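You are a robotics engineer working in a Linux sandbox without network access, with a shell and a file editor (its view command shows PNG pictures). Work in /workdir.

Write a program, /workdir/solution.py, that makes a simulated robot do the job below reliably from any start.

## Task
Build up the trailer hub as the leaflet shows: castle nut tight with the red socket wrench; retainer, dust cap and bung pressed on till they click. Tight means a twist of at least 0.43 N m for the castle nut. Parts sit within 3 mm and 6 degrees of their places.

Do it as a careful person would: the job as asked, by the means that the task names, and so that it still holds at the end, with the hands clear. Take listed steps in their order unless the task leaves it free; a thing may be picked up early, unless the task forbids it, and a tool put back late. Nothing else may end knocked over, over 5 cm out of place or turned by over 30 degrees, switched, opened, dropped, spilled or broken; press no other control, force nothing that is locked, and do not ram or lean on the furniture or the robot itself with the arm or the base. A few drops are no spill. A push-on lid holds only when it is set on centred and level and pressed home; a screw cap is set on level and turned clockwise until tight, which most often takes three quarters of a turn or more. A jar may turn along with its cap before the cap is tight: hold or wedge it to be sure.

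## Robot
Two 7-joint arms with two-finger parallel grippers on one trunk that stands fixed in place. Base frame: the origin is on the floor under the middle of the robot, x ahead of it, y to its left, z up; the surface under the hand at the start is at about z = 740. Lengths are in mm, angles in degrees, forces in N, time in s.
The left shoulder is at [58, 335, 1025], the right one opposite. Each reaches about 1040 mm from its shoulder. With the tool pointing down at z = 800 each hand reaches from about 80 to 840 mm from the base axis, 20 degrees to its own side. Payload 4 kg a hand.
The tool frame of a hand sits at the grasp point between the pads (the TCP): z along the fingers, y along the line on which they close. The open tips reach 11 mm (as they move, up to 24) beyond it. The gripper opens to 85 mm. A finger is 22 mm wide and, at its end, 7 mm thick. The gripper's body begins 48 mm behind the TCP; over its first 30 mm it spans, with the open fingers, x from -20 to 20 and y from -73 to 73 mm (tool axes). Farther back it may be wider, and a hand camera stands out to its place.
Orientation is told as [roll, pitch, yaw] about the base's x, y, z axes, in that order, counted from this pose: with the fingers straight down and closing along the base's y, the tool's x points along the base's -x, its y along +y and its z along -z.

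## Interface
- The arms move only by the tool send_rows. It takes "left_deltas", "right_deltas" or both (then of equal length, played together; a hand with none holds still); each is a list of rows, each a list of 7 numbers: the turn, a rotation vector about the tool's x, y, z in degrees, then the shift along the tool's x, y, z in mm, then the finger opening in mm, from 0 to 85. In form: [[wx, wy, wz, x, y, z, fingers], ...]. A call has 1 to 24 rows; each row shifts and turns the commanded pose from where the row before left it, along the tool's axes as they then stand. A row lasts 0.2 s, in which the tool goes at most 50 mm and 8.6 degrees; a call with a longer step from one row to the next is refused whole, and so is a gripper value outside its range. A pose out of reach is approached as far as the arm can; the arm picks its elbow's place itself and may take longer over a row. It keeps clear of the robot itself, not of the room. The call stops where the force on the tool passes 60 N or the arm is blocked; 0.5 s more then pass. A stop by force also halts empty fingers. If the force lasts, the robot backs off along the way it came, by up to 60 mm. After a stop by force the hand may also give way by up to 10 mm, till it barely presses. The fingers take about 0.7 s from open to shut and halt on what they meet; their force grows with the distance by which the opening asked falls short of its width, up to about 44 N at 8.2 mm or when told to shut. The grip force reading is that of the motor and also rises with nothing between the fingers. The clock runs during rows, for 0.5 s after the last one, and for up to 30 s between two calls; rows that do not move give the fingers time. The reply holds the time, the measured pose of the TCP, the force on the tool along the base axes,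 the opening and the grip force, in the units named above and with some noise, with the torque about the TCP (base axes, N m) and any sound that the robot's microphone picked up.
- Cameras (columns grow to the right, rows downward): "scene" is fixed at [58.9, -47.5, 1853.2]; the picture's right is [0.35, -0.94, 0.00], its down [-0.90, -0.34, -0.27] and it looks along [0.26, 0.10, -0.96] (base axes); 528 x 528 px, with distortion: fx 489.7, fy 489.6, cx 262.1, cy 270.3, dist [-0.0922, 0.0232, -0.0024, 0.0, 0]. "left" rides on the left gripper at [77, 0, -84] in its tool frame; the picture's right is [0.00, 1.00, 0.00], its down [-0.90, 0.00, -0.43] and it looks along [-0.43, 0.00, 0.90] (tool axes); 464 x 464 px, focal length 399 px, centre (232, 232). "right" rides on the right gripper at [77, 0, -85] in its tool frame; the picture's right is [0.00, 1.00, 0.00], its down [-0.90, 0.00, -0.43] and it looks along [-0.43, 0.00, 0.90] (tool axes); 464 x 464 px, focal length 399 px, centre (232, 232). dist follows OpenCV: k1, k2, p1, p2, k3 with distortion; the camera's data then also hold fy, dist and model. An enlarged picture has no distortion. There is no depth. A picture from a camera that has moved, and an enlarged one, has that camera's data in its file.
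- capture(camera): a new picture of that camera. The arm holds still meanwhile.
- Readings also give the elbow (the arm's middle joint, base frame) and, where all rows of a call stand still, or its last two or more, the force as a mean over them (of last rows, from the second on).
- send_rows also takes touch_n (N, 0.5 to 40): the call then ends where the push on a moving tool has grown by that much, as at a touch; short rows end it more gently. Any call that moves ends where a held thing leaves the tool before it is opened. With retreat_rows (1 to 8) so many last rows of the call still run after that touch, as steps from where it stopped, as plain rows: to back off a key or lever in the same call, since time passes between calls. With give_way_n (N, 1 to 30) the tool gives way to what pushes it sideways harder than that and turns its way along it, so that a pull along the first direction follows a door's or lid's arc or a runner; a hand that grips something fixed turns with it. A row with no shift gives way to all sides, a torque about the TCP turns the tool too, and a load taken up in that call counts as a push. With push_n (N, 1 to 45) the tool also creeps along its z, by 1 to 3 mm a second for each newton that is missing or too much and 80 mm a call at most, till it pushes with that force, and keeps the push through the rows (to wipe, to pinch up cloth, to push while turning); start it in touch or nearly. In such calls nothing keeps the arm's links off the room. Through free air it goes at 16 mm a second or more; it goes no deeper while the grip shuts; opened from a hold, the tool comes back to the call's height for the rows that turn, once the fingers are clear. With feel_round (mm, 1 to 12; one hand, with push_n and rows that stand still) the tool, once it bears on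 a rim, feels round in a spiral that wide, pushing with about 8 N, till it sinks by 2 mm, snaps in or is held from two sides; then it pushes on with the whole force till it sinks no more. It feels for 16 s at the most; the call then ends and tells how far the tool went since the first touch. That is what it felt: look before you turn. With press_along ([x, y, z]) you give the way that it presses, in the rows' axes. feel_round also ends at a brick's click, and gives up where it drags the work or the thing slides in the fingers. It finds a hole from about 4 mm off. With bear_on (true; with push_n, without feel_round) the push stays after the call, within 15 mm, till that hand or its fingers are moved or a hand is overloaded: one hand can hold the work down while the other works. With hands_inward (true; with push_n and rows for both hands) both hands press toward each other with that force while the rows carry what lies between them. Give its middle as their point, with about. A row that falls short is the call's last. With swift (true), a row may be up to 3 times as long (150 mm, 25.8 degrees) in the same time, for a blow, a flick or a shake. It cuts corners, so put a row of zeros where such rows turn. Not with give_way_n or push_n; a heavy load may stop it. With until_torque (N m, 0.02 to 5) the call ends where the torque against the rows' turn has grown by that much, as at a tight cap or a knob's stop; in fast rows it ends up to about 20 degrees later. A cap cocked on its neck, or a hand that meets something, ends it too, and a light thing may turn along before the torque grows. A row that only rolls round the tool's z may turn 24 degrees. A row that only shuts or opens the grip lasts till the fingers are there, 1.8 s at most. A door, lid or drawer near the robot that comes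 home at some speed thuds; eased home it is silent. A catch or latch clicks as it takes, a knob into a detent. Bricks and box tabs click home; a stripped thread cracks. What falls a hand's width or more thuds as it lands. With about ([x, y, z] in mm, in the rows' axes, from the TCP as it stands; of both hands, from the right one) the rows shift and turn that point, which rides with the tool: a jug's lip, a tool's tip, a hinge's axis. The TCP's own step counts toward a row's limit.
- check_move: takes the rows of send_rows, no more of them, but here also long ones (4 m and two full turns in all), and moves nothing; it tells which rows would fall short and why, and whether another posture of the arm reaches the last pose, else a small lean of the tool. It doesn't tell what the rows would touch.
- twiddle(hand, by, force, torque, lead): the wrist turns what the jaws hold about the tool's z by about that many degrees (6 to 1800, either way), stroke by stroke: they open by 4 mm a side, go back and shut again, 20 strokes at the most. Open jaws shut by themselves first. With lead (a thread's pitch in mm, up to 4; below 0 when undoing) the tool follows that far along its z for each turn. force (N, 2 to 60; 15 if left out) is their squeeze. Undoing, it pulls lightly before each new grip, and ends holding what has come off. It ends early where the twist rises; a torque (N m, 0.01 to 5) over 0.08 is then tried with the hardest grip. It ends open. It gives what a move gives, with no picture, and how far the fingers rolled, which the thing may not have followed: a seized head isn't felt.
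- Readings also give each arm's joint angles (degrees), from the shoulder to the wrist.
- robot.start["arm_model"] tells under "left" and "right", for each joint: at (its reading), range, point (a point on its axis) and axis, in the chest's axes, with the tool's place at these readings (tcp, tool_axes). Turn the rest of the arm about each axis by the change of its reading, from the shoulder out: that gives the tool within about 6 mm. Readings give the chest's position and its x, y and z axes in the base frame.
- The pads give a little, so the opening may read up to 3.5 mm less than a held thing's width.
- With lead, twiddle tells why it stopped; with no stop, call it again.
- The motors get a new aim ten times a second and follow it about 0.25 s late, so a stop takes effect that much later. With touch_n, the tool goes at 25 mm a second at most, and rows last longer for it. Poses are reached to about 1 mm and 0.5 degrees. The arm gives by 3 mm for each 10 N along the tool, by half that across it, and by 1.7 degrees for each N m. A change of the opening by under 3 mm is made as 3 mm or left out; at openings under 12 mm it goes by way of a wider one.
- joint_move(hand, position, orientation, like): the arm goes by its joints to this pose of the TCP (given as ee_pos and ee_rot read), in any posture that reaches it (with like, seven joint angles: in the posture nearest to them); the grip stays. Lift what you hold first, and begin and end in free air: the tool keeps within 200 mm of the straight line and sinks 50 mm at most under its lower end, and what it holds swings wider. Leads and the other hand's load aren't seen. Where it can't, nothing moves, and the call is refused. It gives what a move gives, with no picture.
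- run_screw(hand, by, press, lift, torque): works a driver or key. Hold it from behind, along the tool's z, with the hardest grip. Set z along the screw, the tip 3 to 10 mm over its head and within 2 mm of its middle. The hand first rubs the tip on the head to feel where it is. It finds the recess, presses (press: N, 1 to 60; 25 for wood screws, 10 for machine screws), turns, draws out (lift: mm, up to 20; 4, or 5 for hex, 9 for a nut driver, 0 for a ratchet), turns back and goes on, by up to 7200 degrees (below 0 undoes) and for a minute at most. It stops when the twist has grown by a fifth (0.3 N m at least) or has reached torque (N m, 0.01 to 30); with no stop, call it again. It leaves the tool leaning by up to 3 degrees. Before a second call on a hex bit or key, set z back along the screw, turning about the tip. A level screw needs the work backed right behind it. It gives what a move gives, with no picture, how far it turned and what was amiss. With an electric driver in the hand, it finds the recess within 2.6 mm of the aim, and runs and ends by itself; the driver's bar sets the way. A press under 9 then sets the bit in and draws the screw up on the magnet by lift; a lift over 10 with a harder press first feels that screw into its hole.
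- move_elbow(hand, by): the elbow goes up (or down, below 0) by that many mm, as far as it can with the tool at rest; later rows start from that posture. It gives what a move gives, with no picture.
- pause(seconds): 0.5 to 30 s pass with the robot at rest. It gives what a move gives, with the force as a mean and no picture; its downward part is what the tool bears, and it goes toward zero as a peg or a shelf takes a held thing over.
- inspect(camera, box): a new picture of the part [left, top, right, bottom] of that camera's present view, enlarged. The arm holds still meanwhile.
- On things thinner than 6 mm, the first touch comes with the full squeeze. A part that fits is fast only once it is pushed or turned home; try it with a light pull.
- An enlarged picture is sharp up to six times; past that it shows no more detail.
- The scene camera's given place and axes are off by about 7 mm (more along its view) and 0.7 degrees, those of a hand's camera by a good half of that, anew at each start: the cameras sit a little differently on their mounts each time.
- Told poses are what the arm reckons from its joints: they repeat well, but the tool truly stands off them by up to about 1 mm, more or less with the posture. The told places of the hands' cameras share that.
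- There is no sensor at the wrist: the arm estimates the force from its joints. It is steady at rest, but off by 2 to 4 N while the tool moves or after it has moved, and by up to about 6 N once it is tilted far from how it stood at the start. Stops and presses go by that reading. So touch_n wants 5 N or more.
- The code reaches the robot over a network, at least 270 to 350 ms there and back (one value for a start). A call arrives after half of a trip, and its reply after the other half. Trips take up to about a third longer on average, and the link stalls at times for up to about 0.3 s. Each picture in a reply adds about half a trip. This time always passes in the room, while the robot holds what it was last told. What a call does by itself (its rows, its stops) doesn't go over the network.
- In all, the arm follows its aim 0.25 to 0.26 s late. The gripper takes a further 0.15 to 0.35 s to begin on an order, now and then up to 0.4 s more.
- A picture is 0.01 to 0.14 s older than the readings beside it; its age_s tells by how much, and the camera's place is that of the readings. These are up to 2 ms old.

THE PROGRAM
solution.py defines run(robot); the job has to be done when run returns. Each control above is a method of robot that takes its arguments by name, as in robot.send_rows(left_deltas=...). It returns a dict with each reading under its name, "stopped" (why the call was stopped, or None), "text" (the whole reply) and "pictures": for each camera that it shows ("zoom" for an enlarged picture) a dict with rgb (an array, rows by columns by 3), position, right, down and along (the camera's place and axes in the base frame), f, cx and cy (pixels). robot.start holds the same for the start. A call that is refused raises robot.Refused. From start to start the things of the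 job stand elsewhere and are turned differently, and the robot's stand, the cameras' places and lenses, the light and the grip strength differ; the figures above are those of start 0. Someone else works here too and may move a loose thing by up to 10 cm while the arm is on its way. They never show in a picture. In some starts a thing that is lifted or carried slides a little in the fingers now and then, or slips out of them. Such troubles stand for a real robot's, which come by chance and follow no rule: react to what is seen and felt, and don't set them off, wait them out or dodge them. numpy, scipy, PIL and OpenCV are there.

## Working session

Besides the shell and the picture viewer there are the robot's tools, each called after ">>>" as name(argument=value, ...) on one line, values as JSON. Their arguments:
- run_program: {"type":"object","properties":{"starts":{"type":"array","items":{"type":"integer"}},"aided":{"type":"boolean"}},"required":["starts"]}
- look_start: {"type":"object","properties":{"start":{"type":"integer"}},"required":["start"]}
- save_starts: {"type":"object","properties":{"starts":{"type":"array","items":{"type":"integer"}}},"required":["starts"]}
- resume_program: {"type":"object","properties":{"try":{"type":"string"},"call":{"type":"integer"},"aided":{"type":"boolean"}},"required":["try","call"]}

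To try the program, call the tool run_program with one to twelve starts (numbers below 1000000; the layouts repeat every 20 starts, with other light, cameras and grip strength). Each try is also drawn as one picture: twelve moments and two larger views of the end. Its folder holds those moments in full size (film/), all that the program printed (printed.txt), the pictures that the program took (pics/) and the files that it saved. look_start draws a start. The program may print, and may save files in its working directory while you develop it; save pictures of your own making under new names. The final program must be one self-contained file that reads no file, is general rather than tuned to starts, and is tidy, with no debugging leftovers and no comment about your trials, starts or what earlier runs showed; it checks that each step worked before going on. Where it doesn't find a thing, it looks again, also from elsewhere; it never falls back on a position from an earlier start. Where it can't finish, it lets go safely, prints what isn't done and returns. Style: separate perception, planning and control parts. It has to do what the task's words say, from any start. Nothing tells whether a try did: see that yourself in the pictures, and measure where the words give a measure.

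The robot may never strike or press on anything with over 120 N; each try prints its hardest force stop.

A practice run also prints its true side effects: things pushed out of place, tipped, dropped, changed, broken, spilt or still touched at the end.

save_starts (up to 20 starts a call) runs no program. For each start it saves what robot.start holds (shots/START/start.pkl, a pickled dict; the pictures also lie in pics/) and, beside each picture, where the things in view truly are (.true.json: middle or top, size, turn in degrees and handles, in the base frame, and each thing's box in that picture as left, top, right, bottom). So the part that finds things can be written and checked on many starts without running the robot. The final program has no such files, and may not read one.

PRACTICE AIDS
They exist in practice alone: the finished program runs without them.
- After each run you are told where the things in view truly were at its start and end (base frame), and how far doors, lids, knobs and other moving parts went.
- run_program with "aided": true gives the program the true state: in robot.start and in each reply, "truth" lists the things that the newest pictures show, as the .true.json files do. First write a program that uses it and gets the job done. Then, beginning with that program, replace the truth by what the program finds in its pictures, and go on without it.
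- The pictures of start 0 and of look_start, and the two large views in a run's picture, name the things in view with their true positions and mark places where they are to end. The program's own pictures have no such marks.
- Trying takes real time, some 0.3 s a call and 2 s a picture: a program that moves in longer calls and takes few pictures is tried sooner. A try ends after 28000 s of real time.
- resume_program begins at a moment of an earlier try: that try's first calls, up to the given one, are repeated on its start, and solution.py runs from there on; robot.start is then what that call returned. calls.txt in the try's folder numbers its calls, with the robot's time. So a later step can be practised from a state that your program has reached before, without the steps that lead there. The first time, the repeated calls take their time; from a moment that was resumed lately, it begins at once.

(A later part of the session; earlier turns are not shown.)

```bash
cd /workdir; ls; wc -l src/*; cat dev/build.sh; cat dev/x4.py; cat dev/dbg.py
```

```text
__pycache__
dev
pics
runs
shots
solution.py
src
start0
   72 src/a_head.py
  268 src/b_things.py
  499 src/c_see.py
  348 src/d_plan.py
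  210 src/e_control.py
  617 src/f_job.py
 2014 total
#!/bin/bash
# build.sh [extra dev file]
cd /workdir; cat src/[a-z]_*.py > /tmp/sol.py
if [ -n "$1" ]; then cat /tmp/sol.py "$@" > solution.py; else cp /tmp/sol.py solution.py; fi
python3 -m py_compile solution.py
# whole job, with drops at random rows of the carries
RNG = None; CHANCE = 0.5; DROPS = {}; PLAN = [None]
_carry = Job.carry_to; _follow = Arm.follow
def carry_to(job, pose):
    k = job.hold.kind
    PLAN[0] = job if RNG.random() < CHANCE * 0.5 ** DROPS.get(k, 0) and apart(pose.pos, job.arm.pose.pos) > 30 else None
    try: _carry(job, pose)
    finally: PLAN[0] = None
def follow(arm, way, step=45.0, turn_step=8.0, **options):
    job = PLAN[0]
    if job is None: return _follow(arm, way, step, turn_step, **options)
    PLAN[0] = None; kind = job.hold.kind; DROPS[kind] = DROPS.get(kind, 0) + 1
    poses = in_steps([arm.aim, *way], step, turn_step)
    rows = [(*turn_of(a.rot.T @ b.rot), *((b.pos - a.pos) @ a.rot)) for a, b in zip(poses, poses[1:])]
    n = int(np.clip(len(rows) * RNG.random() ** 0.7, 0, len(rows) - 1)); lead = max(n - 2, 0)
    rows = [[*map(float, r), float(arm.asked_opening if i < lead else min(85, kind.width + 8))] for i, r in enumerate(rows[:n + 3])]
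    for i in range(0, len(rows), 24):
        r = arm.robot.send_rows(**{arm.side + '_deltas': rows[i:i + 24]}); arm.read(r)
        if r.get('stopped'): break
    arm.aim = arm.pose
    t = job.hold.carried_by(poses[n]); dbg('DROP', kind.name, 'r', round(apart(t.pos, job.axis)), 'h', round(t.lowest - 740))
    raise Slipped()
Job.carry_to = carry_to; Arm.follow = follow
_main = main
def main(robot):
    global RNG
    seed = int(abs(robot.start['left_ee_pos'][0]) * 10) + int(robot.start['pictures']['left']['rgb'].sum())
    RNG = np.random.default_rng(seed)
    if FLIP and seed % 2:
        pb = Job.put_back
        def put_back(job):
            h = job.homes[WRENCH]
            if not hasattr(job, 'flipped'): job.flipped = 1; job.homes[WRENCH] = h.moved(rotation=180 * UP); print('FLIPPED')
            pb(job)
        Job.put_back = put_back
    _main(robot)
FLIP = True


# ---------------- development only
import pickle, traceback, io, base64, zlib
np.set_printoptions(precision=1, suppress=True, linewidth=220, legacy='1.25')
VERBOSE = False
TRUTH = {}; CLOCK = [0, 0]; LOG = []; CK = {}
OUT = io.StringIO()
def dbg(*a): print('%4.0f' % CLOCK[0], *[round(x, 2) if isinstance(x, float) else x for x in a], file=OUT)
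def tru(kind):
    t = TRUTH.get(kind.name)
    return t and (t['centre'], t['yaw'], t['tilt'])
def err(thing):
    t = TRUTH.get(thing.kind.name)
    if not t: return ''
    e = thing.pos + thing.axis * thing.kind.height / 2 - t['centre']
    return 'e(%.1f %.1f %.1f%s t%d)' % (*e, ' y%.0f' % wrap(thing.yaw - t['yaw'] + 45 * (thing.kind is HUB), thing.kind.period) if thing.kind.period else '', t['tilt'])
class Spy:
    def __init__(s, r): s.r = r; s.start = r.start; s.Refused = r.Refused
    def __getattr__(s, n):
        def f(**k):
            CLOCK[1] += 1
            r = getattr(s.r, n)(**k)
            CLOCK[0] = r.get('time', CLOCK[0])
            if r.get('pictures'):
                for t in r.get('truth', []): TRUTH[t['name']] = t
            h = [l for l in r.get('text', '').splitlines() if l.startswith('heard')]
            if h: dbg('   ', h)
            return r
        return f
def _rec(name):
    f = globals()[name]
    def g(view, *a):
        LOG.append((name, {k: v for k, v in view.__dict__.items() if k in ('rgb', 'focal', 'centre', 'pos', 'rot')},
                    [(x.kind.name, x.pos, x.rot) if isinstance(x, Thing) else x.name if isinstance(x, Kind) else x for x in a], dict(TRUTH), CLOCK[0]))
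        return f(view, *a)
    globals()[name] = g
_rec('locate_held'); _rec('locate_on_spindle'); _rec('locate_fallen')
KINDS = {k.name: k for k in LOOSE + (SPINDLE,)}
def _enc(x):
    if isinstance(x, Kind): return ('#k', x.name)
    if isinstance(x, Thing): return ('#t', x.kind.name, x.pos, x.rot, x.match)
    if isinstance(x, dict): return {_enc(k): _enc(v) for k, v in x.items()}
    if isinstance(x, list): return [_enc(v) for v in x]
    if isinstance(x, np.ndarray) and x.dtype == bool: return ('#b', x.shape, zlib.compress(np.packbits(x).tobytes()))
    return x
def _dec(x):
    if isinstance(x, tuple) and len(x) and isinstance(x[0], str) and x[0] == '#k': return KINDS[x[1]]
    if isinstance(x, tuple) and len(x) and isinstance(x[0], str) and x[0] == '#t': return Thing(KINDS[x[1]], *x[2:])
    if isinstance(x, tuple) and len(x) and isinstance(x[0], str) and x[0] == '#b': return np.unpackbits(np.frombuffer(zlib.decompress(x[2]), np.uint8))[:x[1][0] * x[1][1]].reshape(x[1]).astype(bool)
    if isinstance(x, dict): return {_dec(k): _dec(v) for k, v in x.items()}
    if isinstance(x, list): return [_dec(v) for v in x]
    return x
def checkpoint(job, label):
    while label in CK: label += '+'
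    CK[label] = pickle.dumps(dict(call=CLOCK[1], t=CLOCK[0], scene=_enc(job.scene.__dict__), side=job.arm.side,
        job=_enc({k: v for k, v in job.__dict__.items() if k not in ('arms', 'arm', 'scene', 'robot')}),
        arms=[dict(correction=a.correction, asked_opening=a.asked_opening, carrying=a.carrying) for a in job.arms]))
def _ck(name):
    f = getattr(Job, name)
    def g(job, *a, **k):
        kind = a[0] if a and isinstance(a[0], Kind) else job.hold.kind if job.hold else None
        checkpoint(job, name + ('_' + kind.name.replace(' ', '_') if kind else ''))
        return f(job, *a, **k)
    setattr(Job, name, g)
for _n in ('fit', 'tighten_nut', 'lower_onto_spindle', 'seat', 'run_nut_down', 'put_back', 'pull_wrench'): _ck(_n)
def restore(robot, blob):
    st = pickle.loads(base64.b64decode(blob)); CLOCK[1] = st['call']
    s = dict(robot.pause(seconds=0.5)); s['pictures'] = {}
    for side in ('left', 'right'): s['pictures'][side] = robot.capture(camera=side)['pictures'][side]
    robot.start = s
    job = Job(robot); job.arm = job.arms[st['side'] == 'right']
    job.scene.__dict__.update(_dec(st['scene'])); job.__dict__.update(_dec(st['job']))
    for a, d in zip(job.arms, st['arms']): a.__dict__.update(d)
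    return job
main = run
def run(robot):
    try: main(Spy(robot))
    except Exception: print(traceback.format_exc()[-400:]); dbg(traceback.format_exc())
    open('dbg.txt', 'w').write(OUT.getvalue())
    pickle.dump(LOG, open('log.pkl', 'wb')); pickle.dump(CK, open('ck.pkl', 'wb'))
```

```bash
cd /workdir; cat src/a_head.py src/b_things.py
```

```text
"""Build up a trailer hub on its spindle with a two-armed robot.

The file has five parts: the things of the job, perception, planning, control, and the job itself.
Lengths are in mm, angles in degrees, forces in N and twists in N m. Places are in the base frame.
"""
from contextlib import suppress
from copy import copy
from dataclasses import dataclass, field, replace
from functools import cached_property, partial

import cv2
import numpy as np
from scipy import ndimage
from scipy.optimize import least_squares
from scipy.spatial.transform import Rotation

TABLE_Z = 740.0
UP = np.array([0.0, 0.0, 1.0])


def vec(*values):
    return np.array(values, float)


def turn(rotation_vector):
    return Rotation.from_rotvec(rotation_vector, degrees=True).as_matrix()


def turn_of(matrix):
    return Rotation.from_matrix(matrix).as_rotvec(degrees=True)


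def heading(angle):
    """The level unit vector that points at this angle from the x axis."""
    return vec(np.cos(np.radians(angle)), np.sin(np.radians(angle)), 0)


def bearing_of(vector):
    return float(np.degrees(np.arctan2(vector[1], vector[0])))


def wrap(angle, period=360.0):
    return (angle + period / 2) % period - period / 2


def apart(a, b):
    """The distance of two places, seen from above."""
    return float(np.hypot(a[0] - b[0], a[1] - b[1]))


def at_height(place, z):
    return vec(place[0], place[1], z)


def unit(vectors):
    return vectors / (np.linalg.norm(vectors, axis=-1, keepdims=True) + 1e-12)


def angle_between(a, b):
    return float(np.degrees(np.arccos(np.clip(a @ b, -1, 1))))


def grid(*axes):
    """Every combination of the values along the given axes, one to a row."""
    return np.stack(np.meshgrid(*axes, indexing="ij"), -1).reshape(-1, len(axes)).astype(float)


def span(half, step):
    count = int(round(half / step))
    return np.arange(-count, count + 1) * step


# ======================================================================================
# The things of the job
# ======================================================================================
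# An outline lists points on a thing's edges, from the middle of its foot. A row holds the point,
# the edge's direction there and, where the edge is the side of a round rod, the rod's signed radius.

def ring(radius, z, centre=(0, 0), count=48, start=0.0, end=360.0):
    angles = np.radians(start + (end - start) * (np.arange(count) + 0.5) / count)
    cos, sin, zero = np.cos(angles), np.sin(angles), np.zeros(count)
    return np.stack([centre[0] + radius * cos, centre[1] + radius * sin, zero + z,
                     -sin, cos, zero, zero], 1)


def line(start, end, count, radius=0.0):
    points = np.linspace(start, end, count)
    along = np.tile(unit(points[-1] - points[0]), (count, 1))
    return np.column_stack([points, along, np.full(count, radius)])


def rod(start, end, count, radius):
    return np.vstack([line(start, end, count, radius), line(start, end, count, -radius)])


def around(outline, times):
    """The outline, repeated evenly about the upright axis."""
    turns = [turn(UP * 360 * i / times) for i in range(times)]
    return np.vstack([np.column_stack([outline[:, :3] @ t.T, outline[:, 3:6] @ t.T, outline[:, 6]])
                      for t in turns])


def annulus(inner, outer, z):
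    return np.vstack([ring(outer, z), ring(inner, z)])


@dataclass(frozen=True, eq=False)
class Kind:
    """What one thing looks like, and how it is held and fitted. Heights count from its foot."""
    name: str
    profile: tuple                # (radius, height) of the corners of its body, from the foot up
    outline: np.ndarray           # the edges that show from above when it stands upright
    zones: tuple                  # (inner radius, outer radius, materials, share) as seen from above
    bulk: tuple = ()              # (x, y, radius, height) of upright cylinders round what stands out
    period: float = 0.0           # the turn after which it looks the same; 0 for a round thing
    stand: float = 0.0            # how far over the table it is laid out

    width: float = 0.0            # between the pads
    squeeze: float = 0.0          # the opening to ask for, to hold it
    gives: float = 2.0            # how much narrower the grip may read
    tips: float = 0.0             # how low the finger tips are sent; for a low rim, they brush the table
    skew: float = 0.0             # its yaw less the hand's, when held
    foot: np.ndarray = None       # its lower edge
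    held_outline: np.ndarray = None

    seat: float = 0.0             # the height of its place on the spindle, over the table
    entry: float = 0.0            # it is well onto the spindle once it is this low
    press_opening: float = 19.0   # the opening at which the finger tips bear on its top
    press_lean: float = 0.0       # the lean at which the palm passes the spindle's tip meanwhile
    press_force: float = 46.0
    clicks: bool = False

    materials: str = "steel"      # the colours by which it is spotted after a fall
    colour_share: float = 0.5     # how far up its height the middle of these colours lies
    details: np.ndarray = None    # its edges besides those of the profile
    lying: tuple = ((90, 0),)     # the ways it rests on its side, as its tilt and its turn about its own axis
    waist: float = 0.0            # where the pads take it when it isn't upright
    faceted: bool = False
    reversible: bool = False

    @property
    def height(self):
        return self.profile[-1][1]

    @property
    def radius(self):
        return max(radius for radius, _ in self.profile)

    @property
    def extent(self):
        """How far it reaches from its axis."""
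        return float(max(np.hypot(*self.outline[:, :2].T).max(), self.radius))

    @property
    def rests(self):
        """All the ways it rests on a level surface."""
        return ((0, 0), *(() if self.reversible else ((180, 0),)), *self.lying)

    @cached_property
    def cylinders(self):
        """Upright cylinders that enclose it, as rows of x, y, radius and height."""
        steps = [(0, 0, radius, z) for i, (radius, z) in enumerate(self.profile)
                 if all(radius > higher for higher, _ in self.profile[i + 1:])]
        return np.array([*steps, *self.bulk], float)

    @cached_property
    def edges(self):
        """Its edges on all sides, hidden or not."""
        if self.faceted:
            return self.details
        rings = [ring(radius, z, count=int(2 * radius)) for radius, z in self.profile]
        sides = []
        for (lower, low), (upper, high) in zip(self.profile, self.profile[1:]):
            count = max(2, int((high - low) / 2))
            if high - low > 3.5:
                sides.append(rod((0, 0, low), (0, 0, high), count, np.linspace(lower, upper, count)))
        return np.vstack(rings + sides + [self.details])


def bores(*openings):
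    return np.vstack([ring(radius, z, count=int(2 * radius) + 6) for radius, z in openings])


STUD_TOPS = around(ring(4.9, 60.3, (50.85, 0), 16), 4)

SEAL = Kind(
    "grease seal", ((24.7, 0), (24.7, 8)), annulus(17.06, 24.54, 8),
    ((0, 14, "table", 0.7), (18, 23.5, "brown", 0.8), (28, 33, "table", 0.6)),
    width=49, squeeze=38, gives=14, tips=1.5, foot=ring(24.5, 0),
    seat=50.5, entry=85, press_opening=36, press_lean=35,
    materials="brown", details=bores((17, 0), (17, 8)), waist=4, reversible=True)
LARGE_BEARING = Kind(
    "large bearing", ((20.8, 0), (21.3, 3.9), (18.1, 14.2), (17.1, 15)), annulus(13.32, 17.1, 15),
    ((0, 11.5, "table dark", 0.8), (14, 16.5, "steel wood", 0.8), (18, 21.5, "wood gold", 0.35),
     (27, 32, "table", 0.6)),
    width=42.8, tips=-1.3, foot=ring(22, 2),
    seat=58.5, entry=85, press_opening=28,
    materials="steel wood gold", details=bores((13.7, 0), (13.3, 15)), lying=((107.5, 0),), waist=3)
HUB = Kind(
    "hub casting", ((29, 0), (29, 24), (64.1, 24.1), (64.1, 34), (29.5, 34.1), (27.9, 70)),
    np.vstack([annulus(23.44, 27.9, 70), STUD_TOPS]),
    ((22, 42, "blue", 0.7), (90, 100, "table", 0.4)),
    bulk=tuple((*(51 * heading(angle))[:2], 6, 61) for angle in range(0, 360, 90)), period=90,
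    width=56.4, tips=45, skew=45, foot=np.zeros((0, 7)),
    seat=50, entry=60, press_opening=44, press_force=15,
    materials="blue", details=np.vstack([bores((23.4, 70)), STUD_TOPS]), waist=11)
SMALL_BEARING = Kind(
    "small bearing", ((15.2, 0), (19.6, 11.2), (18.8, 15)), annulus(11.24, 18.63, 15),
    ((0, 9, "table", 0.8), (12, 14, "steel", 0.8), (14, 17.5, "steel", 0.9), (22, 26, "table", 0.75)),
    width=38.8, tips=8, foot=ring(20, 11),
    seat=101, entry=120,
    materials="steel wood gold", details=bores((10.8, 0), (11.4, 15)), lying=((72, 0),), waist=12)
WASHER = Kind(
    "spindle washer", ((16.4, 0), (16.4, 4)), annulus(9.16, 16.27, 4),
    ((10, 15.5, "steel", 0.8), (19, 26, "wood", 0.8)), stand=18,
    width=31.9, tips=-1.5, foot=ring(17, 0.7),
    seat=116, entry=128, press_force=15,
    details=bores((9.2, 0), (9.2, 4)), waist=2, reversible=True)
NUT = Kind(
    "castle nut", ((12, 0), (12, 14)),
    around(np.vstack([line((12.0, -4.5, 14), (12.0, 4.5, 14), 9), ring(8.15, 14, (0, 0), 5, -12, 12)]), 6),
    ((8.5, 12, "gold", 0.7), (17, 22, "table", 0.75)), period=60,
    width=24, tips=6, skew=30, foot=around(line((12, -6, 0), (12, 6, 0), 12), 6),
    seat=119.5, entry=132.5,
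    materials="gold", faceted=True, waist=6.5,
    details=around(np.vstack([
        line((12, -6, 0), (12, 6, 0), 8), line((12, 6.9, 1), (12, 6.9, 10), 6),
        line((12, -3.8, 14), (12, 3.8, 14), 6), line((12, -4.5, 11.5), (12, -4.5, 13.3), 2),
        line((12, 4.5, 11.5), (12, 4.5, 13.3), 2), ring(8.15, 0, (0, 0), 6, -30, 30),
        ring(8.15, 14, (0, 0), 3, -12, 12)]), 6))
WRENCH = Kind(
    "red socket wrench", ((17.5, 0), (17.5, 33.8), (11, 40.5), (11, 78)),
    np.vstack([ring(11.12, 78), around(rod((16, 0, 68), (56, 0, 68), 14, 6.92), 2)]),
    ((0, 9, "steel wood dark table", 0.8), (14, 28, "red", 0.16), (40, 56, "red", 0.07)),
    bulk=tuple((x, 0, 9, 76) for x in (-52, -38, -24, 24, 38, 52)), period=180,
    width=35.5, tips=18, skew=206,
    held_outline=np.vstack([rod((18, 0, 68.7), (52, 0, 68.7), 20, 6.95), line((0, 0, 42), (0, 0, 60), 8, 11),
                            ring(17.7, 35.4, (0, 0), 20, -80, 10), ring(17.7, 2.8, (0, 0), 20, -80, 20)]),
    seat=120, entry=126,
    materials="red", colour_share=0.88, lying=((54.7, 0), (98.4, 85), (98.4, 95)), waist=20,
    details=around(np.vstack([rod((13, 0, 68.1), (57, 0, 68.1), 20, 6.9),
                              ring(5, 60, (68.1, 0), 16)[:, [2, 1, 0, 5, 4, 3, 6]]]), 2))
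RETAINER = Kind(
    "nut retainer", ((16.7, 0), (16.9, 12)), annulus(5.32, 16.88, 12),
    ((6.5, 16, "dark", 0.85), (20, 25, "table", 0.75)),
    width=33.3, tips=2, foot=ring(16.9, 0),
    seat=125, entry=134, press_opening=14, clicks=True,
    materials="dark black", details=bores((15.2, 0), (5.3, 12)), waist=6)
CAP = Kind(
    "dust cap", ((22.1, 0), (22.1, 4.4), (24.3, 4.5), (24.3, 6.1), (22, 6.2), (22, 34.9), (19.4, 38)),
    np.vstack([ring(19.63, 38), ring(8.89, 37)]),
    ((0, 6.5, "table dark black blue", 0.8), (9.5, 12, "steel", 0.85), (12, 18.5, "steel", 0.9),
     (21, 25, "steel dark", 0.2), (32, 38, "table", 0.5)),
    width=43.7, tips=14, foot=ring(24.5, 4),
    seat=116, entry=122, clicks=True,
    details=bores((20, 0), (8.9, 38)), lying=((95, 0),), waist=21)
BUNG = Kind(
    "rubber bung", ((7.5, 0), (8.7, 5), (13, 5.1), (13, 12.8), (11.8, 14)), ring(12.97, 13.5, count=72),
    ((0, 11.5, "red", 0.95), (17, 22, "table", 0.85)),
    width=25.5, squeeze=21.5, tips=7.5,
    held_outline=np.vstack([around(ring(11.92, 14, (0, 0), 24, -65, 65), 2), ring(13, 4.9, (0, 0), 24, 130, 230)]),
    seat=149, entry=157, press_opening=0, clicks=True,
    materials="red", details=np.zeros((0, 7)), lying=((44, 0), (90, 0)), waist=9)
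SPINDLE = Kind(
    "spindle", ((23, 0), (23, 58), (13, 58.1), (13, 116), (8, 133), (5, 143)),
    around(np.vstack([ring(9.4, 11.2, (54, 54), 24), line((70, -62, 10), (70, 62, 10), 12)]), 4),
    ((28, 62, "dark black", 0.8), (102, 112, "table", 0.75)),
    bulk=((0, 0, 72, 10), *((x, y, 29, 10) for x, y in grid((-50, 50), (-50, 50))),
          *((x, y, 10, 18) for x, y in grid((-54, 54), (-54, 54)))),
    period=90, materials="dark black")
SPINDLE_TIP = ring(3.5, SPINDLE.height, count=24)
WASHER_STAND = ((43, 8), (12, 18), (7, 21))
THREAD_PITCH = 2.0

PARTS = (SEAL, LARGE_BEARING, HUB, SMALL_BEARING, WASHER, NUT, RETAINER, CAP, BUNG)
LOOSE = PARTS + (WRENCH,)


@dataclass(frozen=True)
class Thing:
    """A thing as it was seen: the middle of its foot, its axes, and how well it matched the picture."""
    kind: Kind
    pos: np.ndarray
    rot: np.ndarray = field(default_factory=lambda: np.eye(3))
    match: float = 0.0

    @property
    def yaw(self):
        return bearing_of(self.rot[:, 0])

    @property
    def axis(self):
        return self.rot[:, 2]

    @property
    def tilt(self):
        return angle_between(self.axis, UP)

    @property
    def upright(self):
        return self.tilt < 15

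    @property
    def on_its_side(self):
        return 15 <= self.tilt <= 165

    @property
    def top(self):
        return self.pos + self.axis * self.kind.height

    @property
    def middle(self):
        return (self.pos + self.top) / 2

    @property
    def waist(self):
        return self.pos + self.axis * self.kind.waist

    @property
    def lowest(self):
        """The height of its lowest point."""
        sine = np.hypot(*self.axis[:2])
        return min(self.pos[2] + z * self.axis[2] - radius * sine for radius, z in self.kind.profile)

    def moved(self, shift=(0, 0, 0), rotation=(0, 0, 0), about=None):
        """Turned about a point (its top, if none is given) and shifted, along the frame's axes."""
        about, rot = self.top if about is None else about, turn(rotation)
        return replace(self, pos=about + rot @ (self.pos - about) + shift, rot=rot @ self.rot)

    def laid_on(self, place):
        """Shifted to rest on a level surface, with its middle over the given point of it."""
        return self.moved(place - at_height(self.middle, self.lowest))

    def seen_from(self, pose):
        return replace(self, pos=(self.pos - pose.pos) @ pose.rot, rot=pose.rot.T @ self.rot)

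    def carried_by(self, pose):
        return replace(self, pos=pose.pos + pose.rot @ self.pos, rot=pose.rot @ self.rot)
```

```bash
cd /workdir; cat src/c_see.py
```

```text
# ======================================================================================
# Perception
# ======================================================================================

# Colours as (log red/green, log blue/green, log green), counted from the table's colour.
SWATCHES = {
    "table": ((0, 0, 0.15), (0, 0, -0.25), (-0.02, 0, -0.65), (0, 0.06, -1.0)),
    "steel": ((0.14, 0.22, 0.65), (0.14, 0.22, 0.3), (0.15, 0.2, 0), (0.24, 0.14, 0), (0.24, 0.14, 0.4)),
    "dark": ((0.13, 0.24, -0.3), (0.13, 0.24, -0.85), (0.18, 0.16, -0.7)),
    "black": ((0.1, 0.2, -1.6), (0.2, 0.05, -1.4), (0.15, 0.2, -2.3)),
    "brown": ((0.45, 0.05, -0.4), (0.5, 0.05, -0.8), (0.65, 0.05, -0.7)),
    "red": ((1.17, 0.1, -0.5), (1.17, 0.1, -1.2)),
    "blue": ((-0.05, 0.43, -0.1), (-0.08, 0.45, -0.6), (-0.08, 0.45, -1.2)),
    "wood": ((0.28, -0.06, 0.35), (0.3, -0.08, 0)),
    "gold": ((0.2, -0.3, 0.55), (0.35, -0.6, 0.3), (0.45, -0.7, -0.3), (0.25, -0.5, -0.9)),
}
COLOUR_WEIGHTS = vec(1, 1, 0.25)
TABLE_HUE = vec(-0.16, -0.21)
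WORK_AREA = (vec(150, -660), vec(950, 660))
MAP_STEP = 2.0
FAIR_MATCH = 0.5
GOOD_MATCH = 0.6
SURE_MATCH = 0.8


class View:
    """One picture with its camera; `correction` shifts and turns the camera along its own axes."""

    def __init__(self, picture, correction=np.zeros(6)):
        self.rgb = np.asarray(picture["rgb"])
        self.focal = picture["f"]
        self.centre = vec(picture["cx"], picture["cy"]) - 0.5
        self.told_pos = np.asarray(picture["position"], float)
        self.told_rot = np.stack([picture["right"], picture["down"], picture["along"]], 1)
        self.correct(correction)

    def correct(self, correction):
        self.pos = self.told_pos + self.told_rot @ correction[:3]
        self.rot = self.told_rot @ turn(correction[3:])

    def seen_from(self, pose):
        """This view, with its camera given in the frame of a hand."""
        view = copy(self)
        view.pos, view.rot = (self.pos - pose.pos) @ pose.rot, pose.rot.T @ self.rot
        return view

    def project(self, points):
        local = (points - self.pos) @ self.rot
        return self.centre + self.focal * local[..., :2] / np.maximum(local[..., 2:], 1.0)

    def pixels_per_mm(self, point):
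        return self.focal / max((point - self.pos) @ self.rot[:, 2], 1.0)

    def level_with(self, point, z):
        """Where the line of sight through a point meets the level z."""
        return self.pos + (point - self.pos) * (z - self.pos[2]) / (point[2] - self.pos[2])

    def shows(self, pixels, margin=3):
        size = vec(*self.rgb.shape[1::-1])
        return np.all((pixels >= margin) & (pixels <= size - 1 - margin), axis=-1)

    def from_above(self, image, z, step):
        """`image` laid onto the level z over the work area: rows along x, columns along y."""
        low, high = WORK_AREA
        camera = np.array([[self.focal, 0, self.centre[0]], [0, self.focal, self.centre[1]], [0, 0, 1]])
        plane = np.stack([vec(0, step, 0), vec(step, 0, 0), vec(*low, z) - self.pos], 1)
        size = tuple(int(n) for n in (high - low)[::-1] / step)
        return cv2.warpPerspective(image, camera @ self.rot.T @ plane, size,
                                   flags=cv2.INTER_LINEAR | cv2.WARP_INVERSE_MAP)

    @cached_property
    def logs(self):
        return cv2.GaussianBlur(np.log(self.rgb.astype(np.float32) + 8), (0, 0), 0.7)

    @cached_property
    def materials(self):
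        """For each material a mask of the pixels whose colour is nearest to it."""
        red, green, blue = cv2.split(self.logs)
        colours = np.dstack([red - green, blue - green, green])
        sample, hue = colours[::4, ::4].reshape(-1, 3), TABLE_HUE
        brightness = np.median(sample[:, 2])
        for width in (0.18, 0.12, 0.08, 0.06):
            near = sample[np.linalg.norm(sample[:, :2] - hue, axis=1) < width]
            if len(near) > 100:
                hue, brightness = np.median(near[:, :2], axis=0), np.median(near[:, 2])
        colours = ((colours - vec(*hue, brightness)) * COLOUR_WEIGHTS).astype(np.float32)
        misfits = [np.min([np.square(colours - np.float32(COLOUR_WEIGHTS * swatch)) @ np.ones(3, np.float32)
                           for swatch in swatches], axis=0) for swatches in SWATCHES.values()]
        nearest = np.argmin(misfits, axis=0)
        return {name: (nearest == i).astype(np.float32) for i, name in enumerate(SWATCHES)}

    @cached_property
    def shades(self):
        """The picture on a scale on which grain is about as strong in the dark as in the light."""
        return cv2.GaussianBlur(np.sqrt(self.rgb.astype(np.float32) + 4), (0, 0), 0.8)

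    def gradients(self, blur):
        image = cv2.GaussianBlur(self.shades, (0, 0), blur) if blur else self.shades
        return [cv2.Sobel(image, cv2.CV_32F, dx, 1 - dx, scale=1 / 8) for dx in (1, 0)]

    @cached_property
    def grain(self):
        """The slope that noise alone gives."""
        across, down = self.gradients(0)
        return max(float(np.percentile(np.sqrt((across ** 2 + down ** 2).sum(2)), 35)), 0.01)

    @cached_property
    def edge_fields(self):
        return {}

    def edge_field(self, blur):
        """Edge directions as doubled angles, near unit length at a clear edge."""
        blur = round(4 * blur) / 4
        if blur not in self.edge_fields:
            across, down = self.gradients(blur)
            xx, yy, xy = (across * across).sum(2), (down * down).sum(2), (across * down).sum(2)
            self.edge_fields[blur] = np.dstack([xx - yy, 2 * xy]) / (xx + yy + (4 * self.grain) ** 2)[..., None]
        return self.edge_fields[blur]

    def coarse_edges(self, cell):
        """The edge field, with one value for each square of so many pixels."""
        if ("coarse", cell) not in self.edge_fields:
            self.edge_fields["coarse", cell] = cv2.resize(self.edge_field(0.5 * cell), None, fx=1 / cell, fy=1 / cell,
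                                                          interpolation=cv2.INTER_AREA)
        return self.edge_fields["coarse", cell]

    def agreement(self, edges, pixels, normals):
        """How well the edges at these pixels lie across the normals, from -1 to 1."""
        last = np.array(edges.shape[1::-1]) - 1
        column, row = np.moveaxis(np.clip(np.rint(pixels).astype(int), 0, last), -1, 0)
        x, y = normals.T
        return (edges[row, column] * np.stack([x * x - y * y, 2 * x * y], 1)).sum(-1) * self.shows(pixels)


def trace(view, outline, thing):
    """An outline's points and directions in the base frame, for a thing as `view` sees it."""
    points = thing.pos + outline[:, :3] @ thing.rot.T
    along = outline[:, 3:6] @ thing.rot.T
    return points + outline[:, 6:] * unit(np.cross(along, points - view.pos)), along


def normals_in(view, points, along):
    return unit(view.project(points + 0.1 * along) - view.project(points))[:, ::-1] * (1, -1)


def search(view, outline, guess, step, shifts, rotations=((0, 0, 0),), about=None):
    """The best of the given shifts and turns of `guess`, judged by the edges under its outline."""
    edges = view.edge_field(max(0.0, 0.5 * step * view.pixels_per_mm(guess.top) - 0.5))
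    best = replace(guess, match=-1.0)
    for rotation in rotations:
        turned = guess.moved(rotation=rotation, about=about)
        points, along = trace(view, outline, turned)
        pixels = view.project(points + shifts[:, None])
        scores = view.agreement(edges, pixels, normals_in(view, points, along)).mean(1)
        if scores.max() > best.match:
            best = replace(turned.moved(shifts[scores.argmax()]), match=float(scores.max()))
    return best


def nearest_edges(view, outline, thing, reach):
    """For each point of the outline: the nearest clear edge across it, its normal, and whether one is there."""
    points, along = trace(view, outline, thing)
    pixels, normals = view.project(points), normals_in(view, points, along)
    offsets = span(reach + 1, 0.25)
    probes = (pixels[:, None] + normals[:, None] * offsets[:, None]).astype(np.float32)
    profiles = cv2.remap(view.shades, probes[..., 0], probes[..., 1], cv2.INTER_CUBIC)
    slopes = np.linalg.norm(profiles[:, 4:] - profiles[:, :-4], axis=2)
    peaks = slopes * (slopes >= ndimage.maximum_filter1d(slopes, 5, axis=1))
    peaks[:, [0, -1]] = 0
    offsets = offsets[2:-2]
    choice = (np.sqrt(peaks) * np.exp(-(offsets / reach) ** 2)).argmax(1)
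    targets = pixels + normals * offsets[choice, None]
    return targets, normals, (peaks.max(1) > 0) & (view.agreement(view.edge_field(0), targets, normals) > 0.4)


def misfit(view, outline, thing, edges):
    targets, normals, found = edges
    return ((view.project(trace(view, outline, thing)[0]) - targets) * normals).sum(1)[found]


def match_of(view, outline, thing):
    """The share of the outline that lies on edges of the picture."""
    slack = max(0.8, 0.3 * view.pixels_per_mm(thing.top))
    errors = misfit(view, outline, thing, nearest_edges(view, outline, thing, 2 * slack))
    return float((np.abs(errors) < slack).sum() / len(outline))


def refine(view, outline, guess, free):
    """Fit an outline to the picture. `free` names what may change: shifts xyz, turns XYZ."""
    chosen = ["xyzXYZ".index(letter) for letter in free]

    def changed(thing, values):
        change = np.zeros(6)
        change[chosen] = values
        return thing.moved(change[:3], change[3:])

    thing, scale = guess, view.pixels_per_mm(guess.top)
    for reach in (1.2, 0.8, 0.6, 0.5):
        edges = nearest_edges(view, outline, thing, max(1.5, reach * scale))
        if edges[2].sum() < 0.2 * len(outline):
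            return replace(thing, match=0.0)
        solved = least_squares(lambda v: np.r_[misfit(view, outline, changed(thing, v), edges), 0.1 * v],
                               np.zeros(len(chosen)), loss="cauchy", f_scale=max(0.5, 0.12 * scale))
        thing = changed(thing, solved.x)
    return replace(thing, match=match_of(view, outline, thing))


def level_shifts(half, step):
    return grid(span(half, step), span(half, step), [0])


def visible_edges(view, thing):
    """The edges of a thing that its own body doesn't hide from the camera."""
    kind = thing.kind
    points = (trace(view, kind.edges, thing)[0] - thing.pos) @ thing.rot
    sight = unit((view.pos - thing.pos) @ thing.rot - points)
    x, y, z = (points[:, None] + sight[:, None] * np.geomspace(1, 60, 14)[:, None]).T
    radii, heights = np.array(kind.profile).T
    return kind.edges[np.all(np.hypot(x, y) > np.interp(z, heights, radii, 0, 0) - 0.15, axis=0)]


def telling_edges(view, thing):
    """A pick of a thing's visible edges, in which those that coincide count once and no direction prevails.

    It has more points the longer the edges are in the picture.
    """
    edges = visible_edges(view, thing)
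    points, along = trace(view, edges, thing)
    places, normals = view.project(points) / view.pixels_per_mm(thing.middle), normals_in(view, points, along)
    offsets, alike = places - places[:, None], (normals @ normals.T) ** 8
    across = (offsets * normals).sum(2)
    np.fill_diagonal(alike, 1.0)
    lengths = 5.3 / (alike * np.exp(-(offsets ** 2).sum(2) / 9 - (across / 0.8) ** 2)).sum(1)
    marks = np.cumsum(lengths / (alike @ lengths) ** 0.7)
    count = int(lengths.sum() / 2)
    return edges[np.searchsorted(marks, marks[-1] * (np.arange(count) + 0.5) / count)]


def locate(view, guess, half):
    """Fit a thing that rests within `half` of the guess, the same way up."""
    kind = guess.kind
    outline = kind.outline if guess.upright else telling_edges(view, guess)
    coarse = 2.5 if kind.extent > 30 else 1.0
    yaws = span(15 if guess.on_its_side else kind.period / 2, np.degrees(1.3 * coarse / kind.extent))
    thing = search(view, outline, guess, coarse, level_shifts(half, coarse), np.outer(yaws, UP))
    if kind.extent > 30:
        thing = search(view, outline, thing, 0.75, level_shifts(3, 0.75), np.outer(span(3, 1), UP))
    return refine(view, outline, thing, "xyZ" if len(yaws) > 1 else "xy")


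def colour_score(view, zones, z, step):
    """For each place on the level z, how well the colours round it suit the zones, from 0 to 1."""
    score = 1.0
    for inner, outer, materials, share in zones:
        mask = sum(view.materials[name] for name in materials.split())
        radii = np.hypot(*np.meshgrid(span(outer, step), span(outer, step)))
        kernel = ((radii >= inner) & (radii <= outer)).astype(np.float32)
        covered = cv2.filter2D(view.from_above(mask, z, step), -1, kernel / kernel.sum())
        score = score * np.clip(2 * covered / share - 1, 0, 1)
    return cv2.GaussianBlur(score, (0, 0), 1.0)


def peaks_of(score, step, spacing, least, count):
    """The places of the highest peaks of a score, with their values."""
    peaks = []
    for _ in range(count):
        _, value, _, (column, row) = cv2.minMaxLoc(score)
        if value < least:
            break
        plateau = ndimage.label(score > 0.9 * value)[0]
        middle = ndimage.center_of_mass(plateau == plateau[row, column])
        peaks.append((WORK_AREA[0] + step * vec(*middle), value))
        cv2.circle(score, (column, row), int(spacing / step), 0, -1)
    return peaks


def spot(view, kinds):
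    """Everything in a wide view that looks like one of the kinds as it is laid out, best first."""
    things = []
    for kind in kinds:
        foot_z, size = TABLE_Z + kind.stand, kind.zones[-1][1]
        step = 1.5 if size < 45 else 3.0
        score = colour_score(view, kind.zones, foot_z + kind.outline[0, 2], step)
        for place, colour in peaks_of(score, step, size, 0.2, 3):
            thing = locate(view, Thing(kind, at_height(place, foot_z)), 20 if kind.period >= 90 else 4)
            things.append(replace(thing, match=np.sqrt(thing.match) * colour))
    return sorted(things, key=lambda thing: -thing.match)


def table_top(views):
    """A map of the work area that tells where the table is."""
    return ndimage.binary_fill_holes(
        np.max([view.from_above(view.materials["table"], TABLE_Z, MAP_STEP) for view in views], axis=0) > 0.5)


def inner_places(top):
    """Places on the table that are well away from its edges."""
    stride = 18
    room = MAP_STEP * ndimage.distance_transform_edt(np.pad(top, 1))[1:-1:stride, 1:-1:stride]
    return [at_height(WORK_AREA[0] + MAP_STEP * stride * cell, TABLE_Z) for cell in np.argwhere(room > 90)]


def spot_strays(view, kind, top, known):
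    """The places over the table that have a kind's colours, other than those of known cylinders.

    Each of these has a fifth value, which tells whether it has such colours.
    """
    z, size = TABLE_Z + 10, 0.8 * kind.extent / MAP_STEP
    coloured = sum(view.materials[name] for name in kind.materials.split())
    rows, columns = coloured.shape
    coloured[3 * rows // 5:, :2 * columns // 9] = coloured[3 * rows // 5:, -2 * columns // 9:] = 0    # the fingers
    free = ndimage.binary_erosion(top, None, 6).astype(np.float32)
    for *end, radius, alike in sorted(known, key=lambda cylinder: cylinder[2]):
        for point in np.linspace(end, at_height(end, TABLE_Z), 12 if alike else 1):
            row, column = (view.level_with(point, z)[:2] - WORK_AREA[0]) / MAP_STEP
            width = (radius + (3 if alike else -3)) * (view.pos[2] - z) / (view.pos[2] - point[2]) / MAP_STEP
            cv2.circle(free, (round(column), round(row)), round(width), 1 - alike, -1)
    mask = view.from_above(coloured, z, MAP_STEP) * free
    near, wide = (cv2.GaussianBlur(mask, (0, 0), share * size) for share in (0.75, 1.5))
    peaks = peaks_of(near - 1.5 * wide, MAP_STEP, 2 * kind.extent, 0.02, 4)
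    return [at_height(place, z) for place, value in peaks if value > 0.2 * peaks[0][1]]


def postures(kind, tilt, spin, step):
    """The axes that a thing of this tilt may have, so many degrees apart."""
    yaws = span(180, step / heading(tilt)[1]) if tilt % 180 else span(kind.period / 2, step)
    return Rotation.from_euler("zyz", grid([spin], [tilt], yaws), degrees=True).as_matrix()


def slide(view, thing, half):
    """The thing, slid across the line of sight by up to `half`, to where the edges suit it best."""
    scale = view.pixels_per_mm(thing.middle)
    cell = max(1, round(scale * (2 if thing.kind.extent > 30 else 1)))
    points, along = trace(view, telling_edges(view, thing), thing)
    cells = np.floor((view.project(points) + 0.5) / cell).astype(int)[:, ::-1]
    x, y = normals_in(view, points, along).T
    low, margin = cells.min(0), round(half * scale / cell)
    template = np.zeros((*(cells.max(0) - low + 1), 2), np.float32)
    np.add.at(template, tuple((cells - low).T), np.stack([x * x - y * y, 2 * x * y], 1) / len(points))
    window = cv2.warpAffine(view.coarse_edges(cell), np.column_stack([np.eye(2), margin - low[::-1]]),
                            (template.shape[1] + 2 * margin, template.shape[0] + 2 * margin))
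    _, score, _, best = cv2.minMaxLoc(cv2.matchTemplate(window, template, cv2.TM_CCORR))
    return replace(thing.moved(view.rot[:, :2] @ (vec(*best) - margin) * cell / scale), match=score)


def resting(view, thing, floor):
    """The thing, moved along the line of sight till it touches a floor."""
    return thing.moved(view.level_with(thing.middle, floor + thing.middle[2] - thing.lowest) - thing.middle)


def polish(view, thing, floor, leaning):
    """Fit a thing on a floor from a rough guess; only a leaning thing may change its tilt."""
    thing = resting(view, slide(view, resting(view, thing, floor), 5), floor)
    if thing.kind.period and leaning:
        thing = search(view, telling_edges(view, thing), thing, 1.0, level_shifts(1, 1),
                       np.outer(span(thing.kind.period / 2, 4), thing.axis), thing.middle)
    tilts, free = (span(4, 4), "xyXYZ") if leaning else ([0], "xyZ")
    edges = telling_edges(view, thing)
    thing = search(view, edges, thing, 0.7, level_shifts(2.1, 0.7), grid(tilts, tilts, span(3, 3)), thing.middle)
    thing = resting(view, refine(view, edges, thing, free), floor)
    return refine(view, telling_edges(view, thing), thing, free)


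def weighed(view, thing):
    """The thing, with its match made to count for more the longer the edges are that it rests on."""
    return replace(thing, match=0.3 + (thing.match - 0.3) * np.sqrt(len(telling_edges(view, thing)) / 100))


def locate_fallen(view, kind, place, floors):
    """Fit a thing that the camera sees near a place. It may rest or lean any way up, on any of the floors."""
    def best_of(rots, floor):
        things = (Thing(kind, place - kind.colour_share * kind.height * rot[:, 2], rot) for rot in rots)
        things = (slide(view, resting(view, thing, floor), 12 + 0.4 * kind.extent) for thing in things)
        return sorted(things, key=lambda thing: -thing.match)[:2]

    fits = []
    for floor in floors:
        rests = [thing for tilt, spin in kind.rests for thing in best_of(postures(kind, tilt, spin, 5), floor)]
        leans = [thing for tilt in range(15, 105 if kind.reversible else 180, 15)
                 for thing in best_of(postures(kind, tilt, kind.rests[-1][1], 12), floor)]
        leans = sorted(leans, key=lambda thing: -thing.match)[:4]
        fits += [(weighed(view, polish(view, thing, floor, False)), 1.0) for thing in rests]
        fits += [(weighed(view, polish(view, thing, floor, True)), 0.8) for thing in leans]
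    dbg('    fits', sorted([(round((t.match - 0.3) * w, 2), round(t.match, 2), round(t.tilt), round(t.lowest)) for t, w in fits])[::-1][:5])
    return max(fits, key=lambda fit: (fit[0].match - 0.3) * fit[1])[0]


def outline_in_hand(hold, opening):
    """The edges of a held thing that the hand's camera sees clear of the pads."""
    kind = hold.kind
    if kind.held_outline is not None:
        return kind.held_outline
    ahead = (kind.foot[:, :2] @ hold.rot[0, :2]) > 0.6 * np.hypot(*kind.foot[:, :2].T)
    outline = np.vstack([kind.outline, kind.foot[ahead]])
    if kind.squeeze:
        squash = min(1.0, opening / kind.width)
        outline = outline * (1, squash, 1, 1, squash, 1, 1)
    along, across = (outline[:, :2] @ hold.rot[:2, :2].T).T
    return outline[(np.abs(across) < opening / 2 - 1.2) | (along > 20)]


def locate_held(view, guess, opening):
    """Fit a held thing in the hand's frame. It may have slid along the pads or swung between them."""
    kind, outline = guess.kind, outline_in_hand(guess, opening)
    pads = guess.pos + guess.axis * min(kind.tips + 8, kind.height)
    spins = span(15, 3) if kind.period else [0]
    free = "xyzZ" if kind.period else "xyz"
    steady = search(view, outline, guess, 0.75, grid(span(3, 0.75), span(1.5, 0.75), span(3, 0.75)),
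                    grid([0], [0], spins))
    steady = refine(view, outline, steady, free)
    swung = search(view, outline, guess, 1.0, grid(span(8, 1), [0], span(12, 1.5) + 3),
                   grid([0], span(24, 3), spins[::2]), pads)
    swung = max((refine(view, outline, start, free + "Y") for start in (steady, swung)),
                key=lambda thing: thing.match)
    dbg('   held', steady.pos - guess.pos, round(steady.match, 2), 'swung', swung.pos - guess.pos, round(swung.match, 2), 'ang', round(angle_between(swung.axis, guess.axis), 1))
    if swung.match > steady.match + 0.1 or (swung.match >= steady.match - 0.02
                                            and angle_between(swung.axis, steady.axis) > 4):
        return swung
    return steady


def locate_on_spindle(view, kind, axis):
    """Fit a part that is on the spindle, at its place or anywhere above it, level or cocked."""
    guess = Thing(kind, at_height(axis, TABLE_Z + kind.seat))
    highest = SPINDLE.height + 14 - kind.seat
    yaws = span(kind.period / 2, 1.5 if kind.extent > 30 else 4)
    level = search(view, kind.outline, guess, 0.5, grid(*[span(0.5, 0.5)] * 2, np.arange(-3, highest, 0.6)),
                   np.outer(yaws, UP))
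    free = "xyzZ" if kind.period else "xyz"
    thing = refine(view, kind.outline, level, free)
    if thing.match < 0.7:
        cocked = search(view, kind.outline, replace(guess, rot=level.rot), 0.8,
                        grid(*[span(3.2, 0.8)] * 2, np.arange(0, highest, 1.5)), grid(*[span(21, 7)] * 2, [0]))
        cocked = refine(view, kind.outline, cocked, free + "XY")
        if cocked.match > thing.match + 0.1:
            return cocked
    sight = unit(thing.top - view.pos)
    along = (axis[:2] - thing.pos[:2]) @ sight[:2] / (sight[:2] @ sight[:2])
    return thing.moved(sight * np.clip(along, -3, 3))


def locate_tip(view, spindle, half):
    tip = search(view, SPINDLE_TIP, spindle, 0.3, level_shifts(half, 0.3))
    return refine(view, SPINDLE_TIP, tip, "xy")


def calibrate(plates, tips, spindle):
    """A hand camera's correction and the spindle's place, from its plate and tip seen from all sides."""
    def placed(values):
        for view in plates + tips:
            view.correct(values[:6])
        return spindle.moved((*values[6:8], 0), UP * values[8])

    def solve(values, fits):
        edges = [(view, outline, nearest_edges(view, outline, fit, 1.5)) for view, outline, fit in fits]

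        def errors(trial):
            thing = placed(trial)
            return np.concatenate([misfit(view, outline, thing, found) / view.pixels_per_mm(thing.pos)
                                   for view, outline, found in edges]
                                  + [trial[:6] * (0.03, 0.03, 0.03, 1, 1, 1)])

        return least_squares(errors, values, loss="soft_l1", f_scale=0.4).x

    fits = []
    for view in plates:
        fit = search(view, SPINDLE.outline, spindle, 2.0, grid(span(20, 2), span(20, 2), span(12, 4)),
                     np.outer(span(3, 1.5), UP))
        fit = search(view, SPINDLE.outline, fit, 0.7, grid(span(3, 0.7), span(3, 0.7), span(4, 1)))
        fits.append((view, SPINDLE.outline, refine(view, SPINDLE.outline, fit, "xyzXYZ")))
    values = solve(np.zeros(9), fits)
    for _ in range(2):
        thing = placed(values)
        fits = ([(view, SPINDLE.outline, refine(view, SPINDLE.outline, thing, "xyz")) for view in plates]
                + [(view, SPINDLE_TIP, locate_tip(view, thing, 2.4)) for view in tips])
        values = solve(values, [entry for entry in fits if entry[2].match > 0.5])
    thing = placed(values)
    dbg('   calib', values, [round(f.match, 2) for _, _, f in fits], [locate_tip(v, thing, 2.4).pos[:2] - thing.pos[:2] for v in tips])
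    return values[:6], replace(thing, match=float(np.mean([fit.match for _, _, fit in fits])))


def leaflet_foot(views, behind_x):
    """The two ends of the line on which the leaflet stands, or None."""
    step = 4.0
    table, light = (np.max([view.from_above(view.materials[name], TABLE_Z, step) for view in views], axis=0)
                    > 0.5 for name in ("table", "steel"))
    sheet = (light & ~table).astype(np.uint8)
    sheet[:max(0, int((behind_x - WORK_AREA[0][0]) / step))] = 0
    sheet = cv2.morphologyEx(sheet, cv2.MORPH_CLOSE, np.ones((3, 3), np.uint8))
    contours = cv2.findContours(sheet, cv2.RETR_EXTERNAL, cv2.CHAIN_APPROX_SIMPLE)[0]
    largest = max(contours, key=cv2.contourArea, default=None)
    if largest is None or cv2.contourArea(largest) * step ** 2 < 15000:
        return None
    corners = WORK_AREA[0] + step * cv2.approxPolyDP(cv2.convexHull(largest), 3, True)[:, 0, ::-1]
    edges = [(a, b) for a, b in zip(corners, np.roll(corners, 1, axis=0))
             if a[0] + b[0] < 2 * corners[:, 0].mean()]
    return max(edges, key=lambda edge: abs(edge[0][1] - edge[1][1]), default=None)
```

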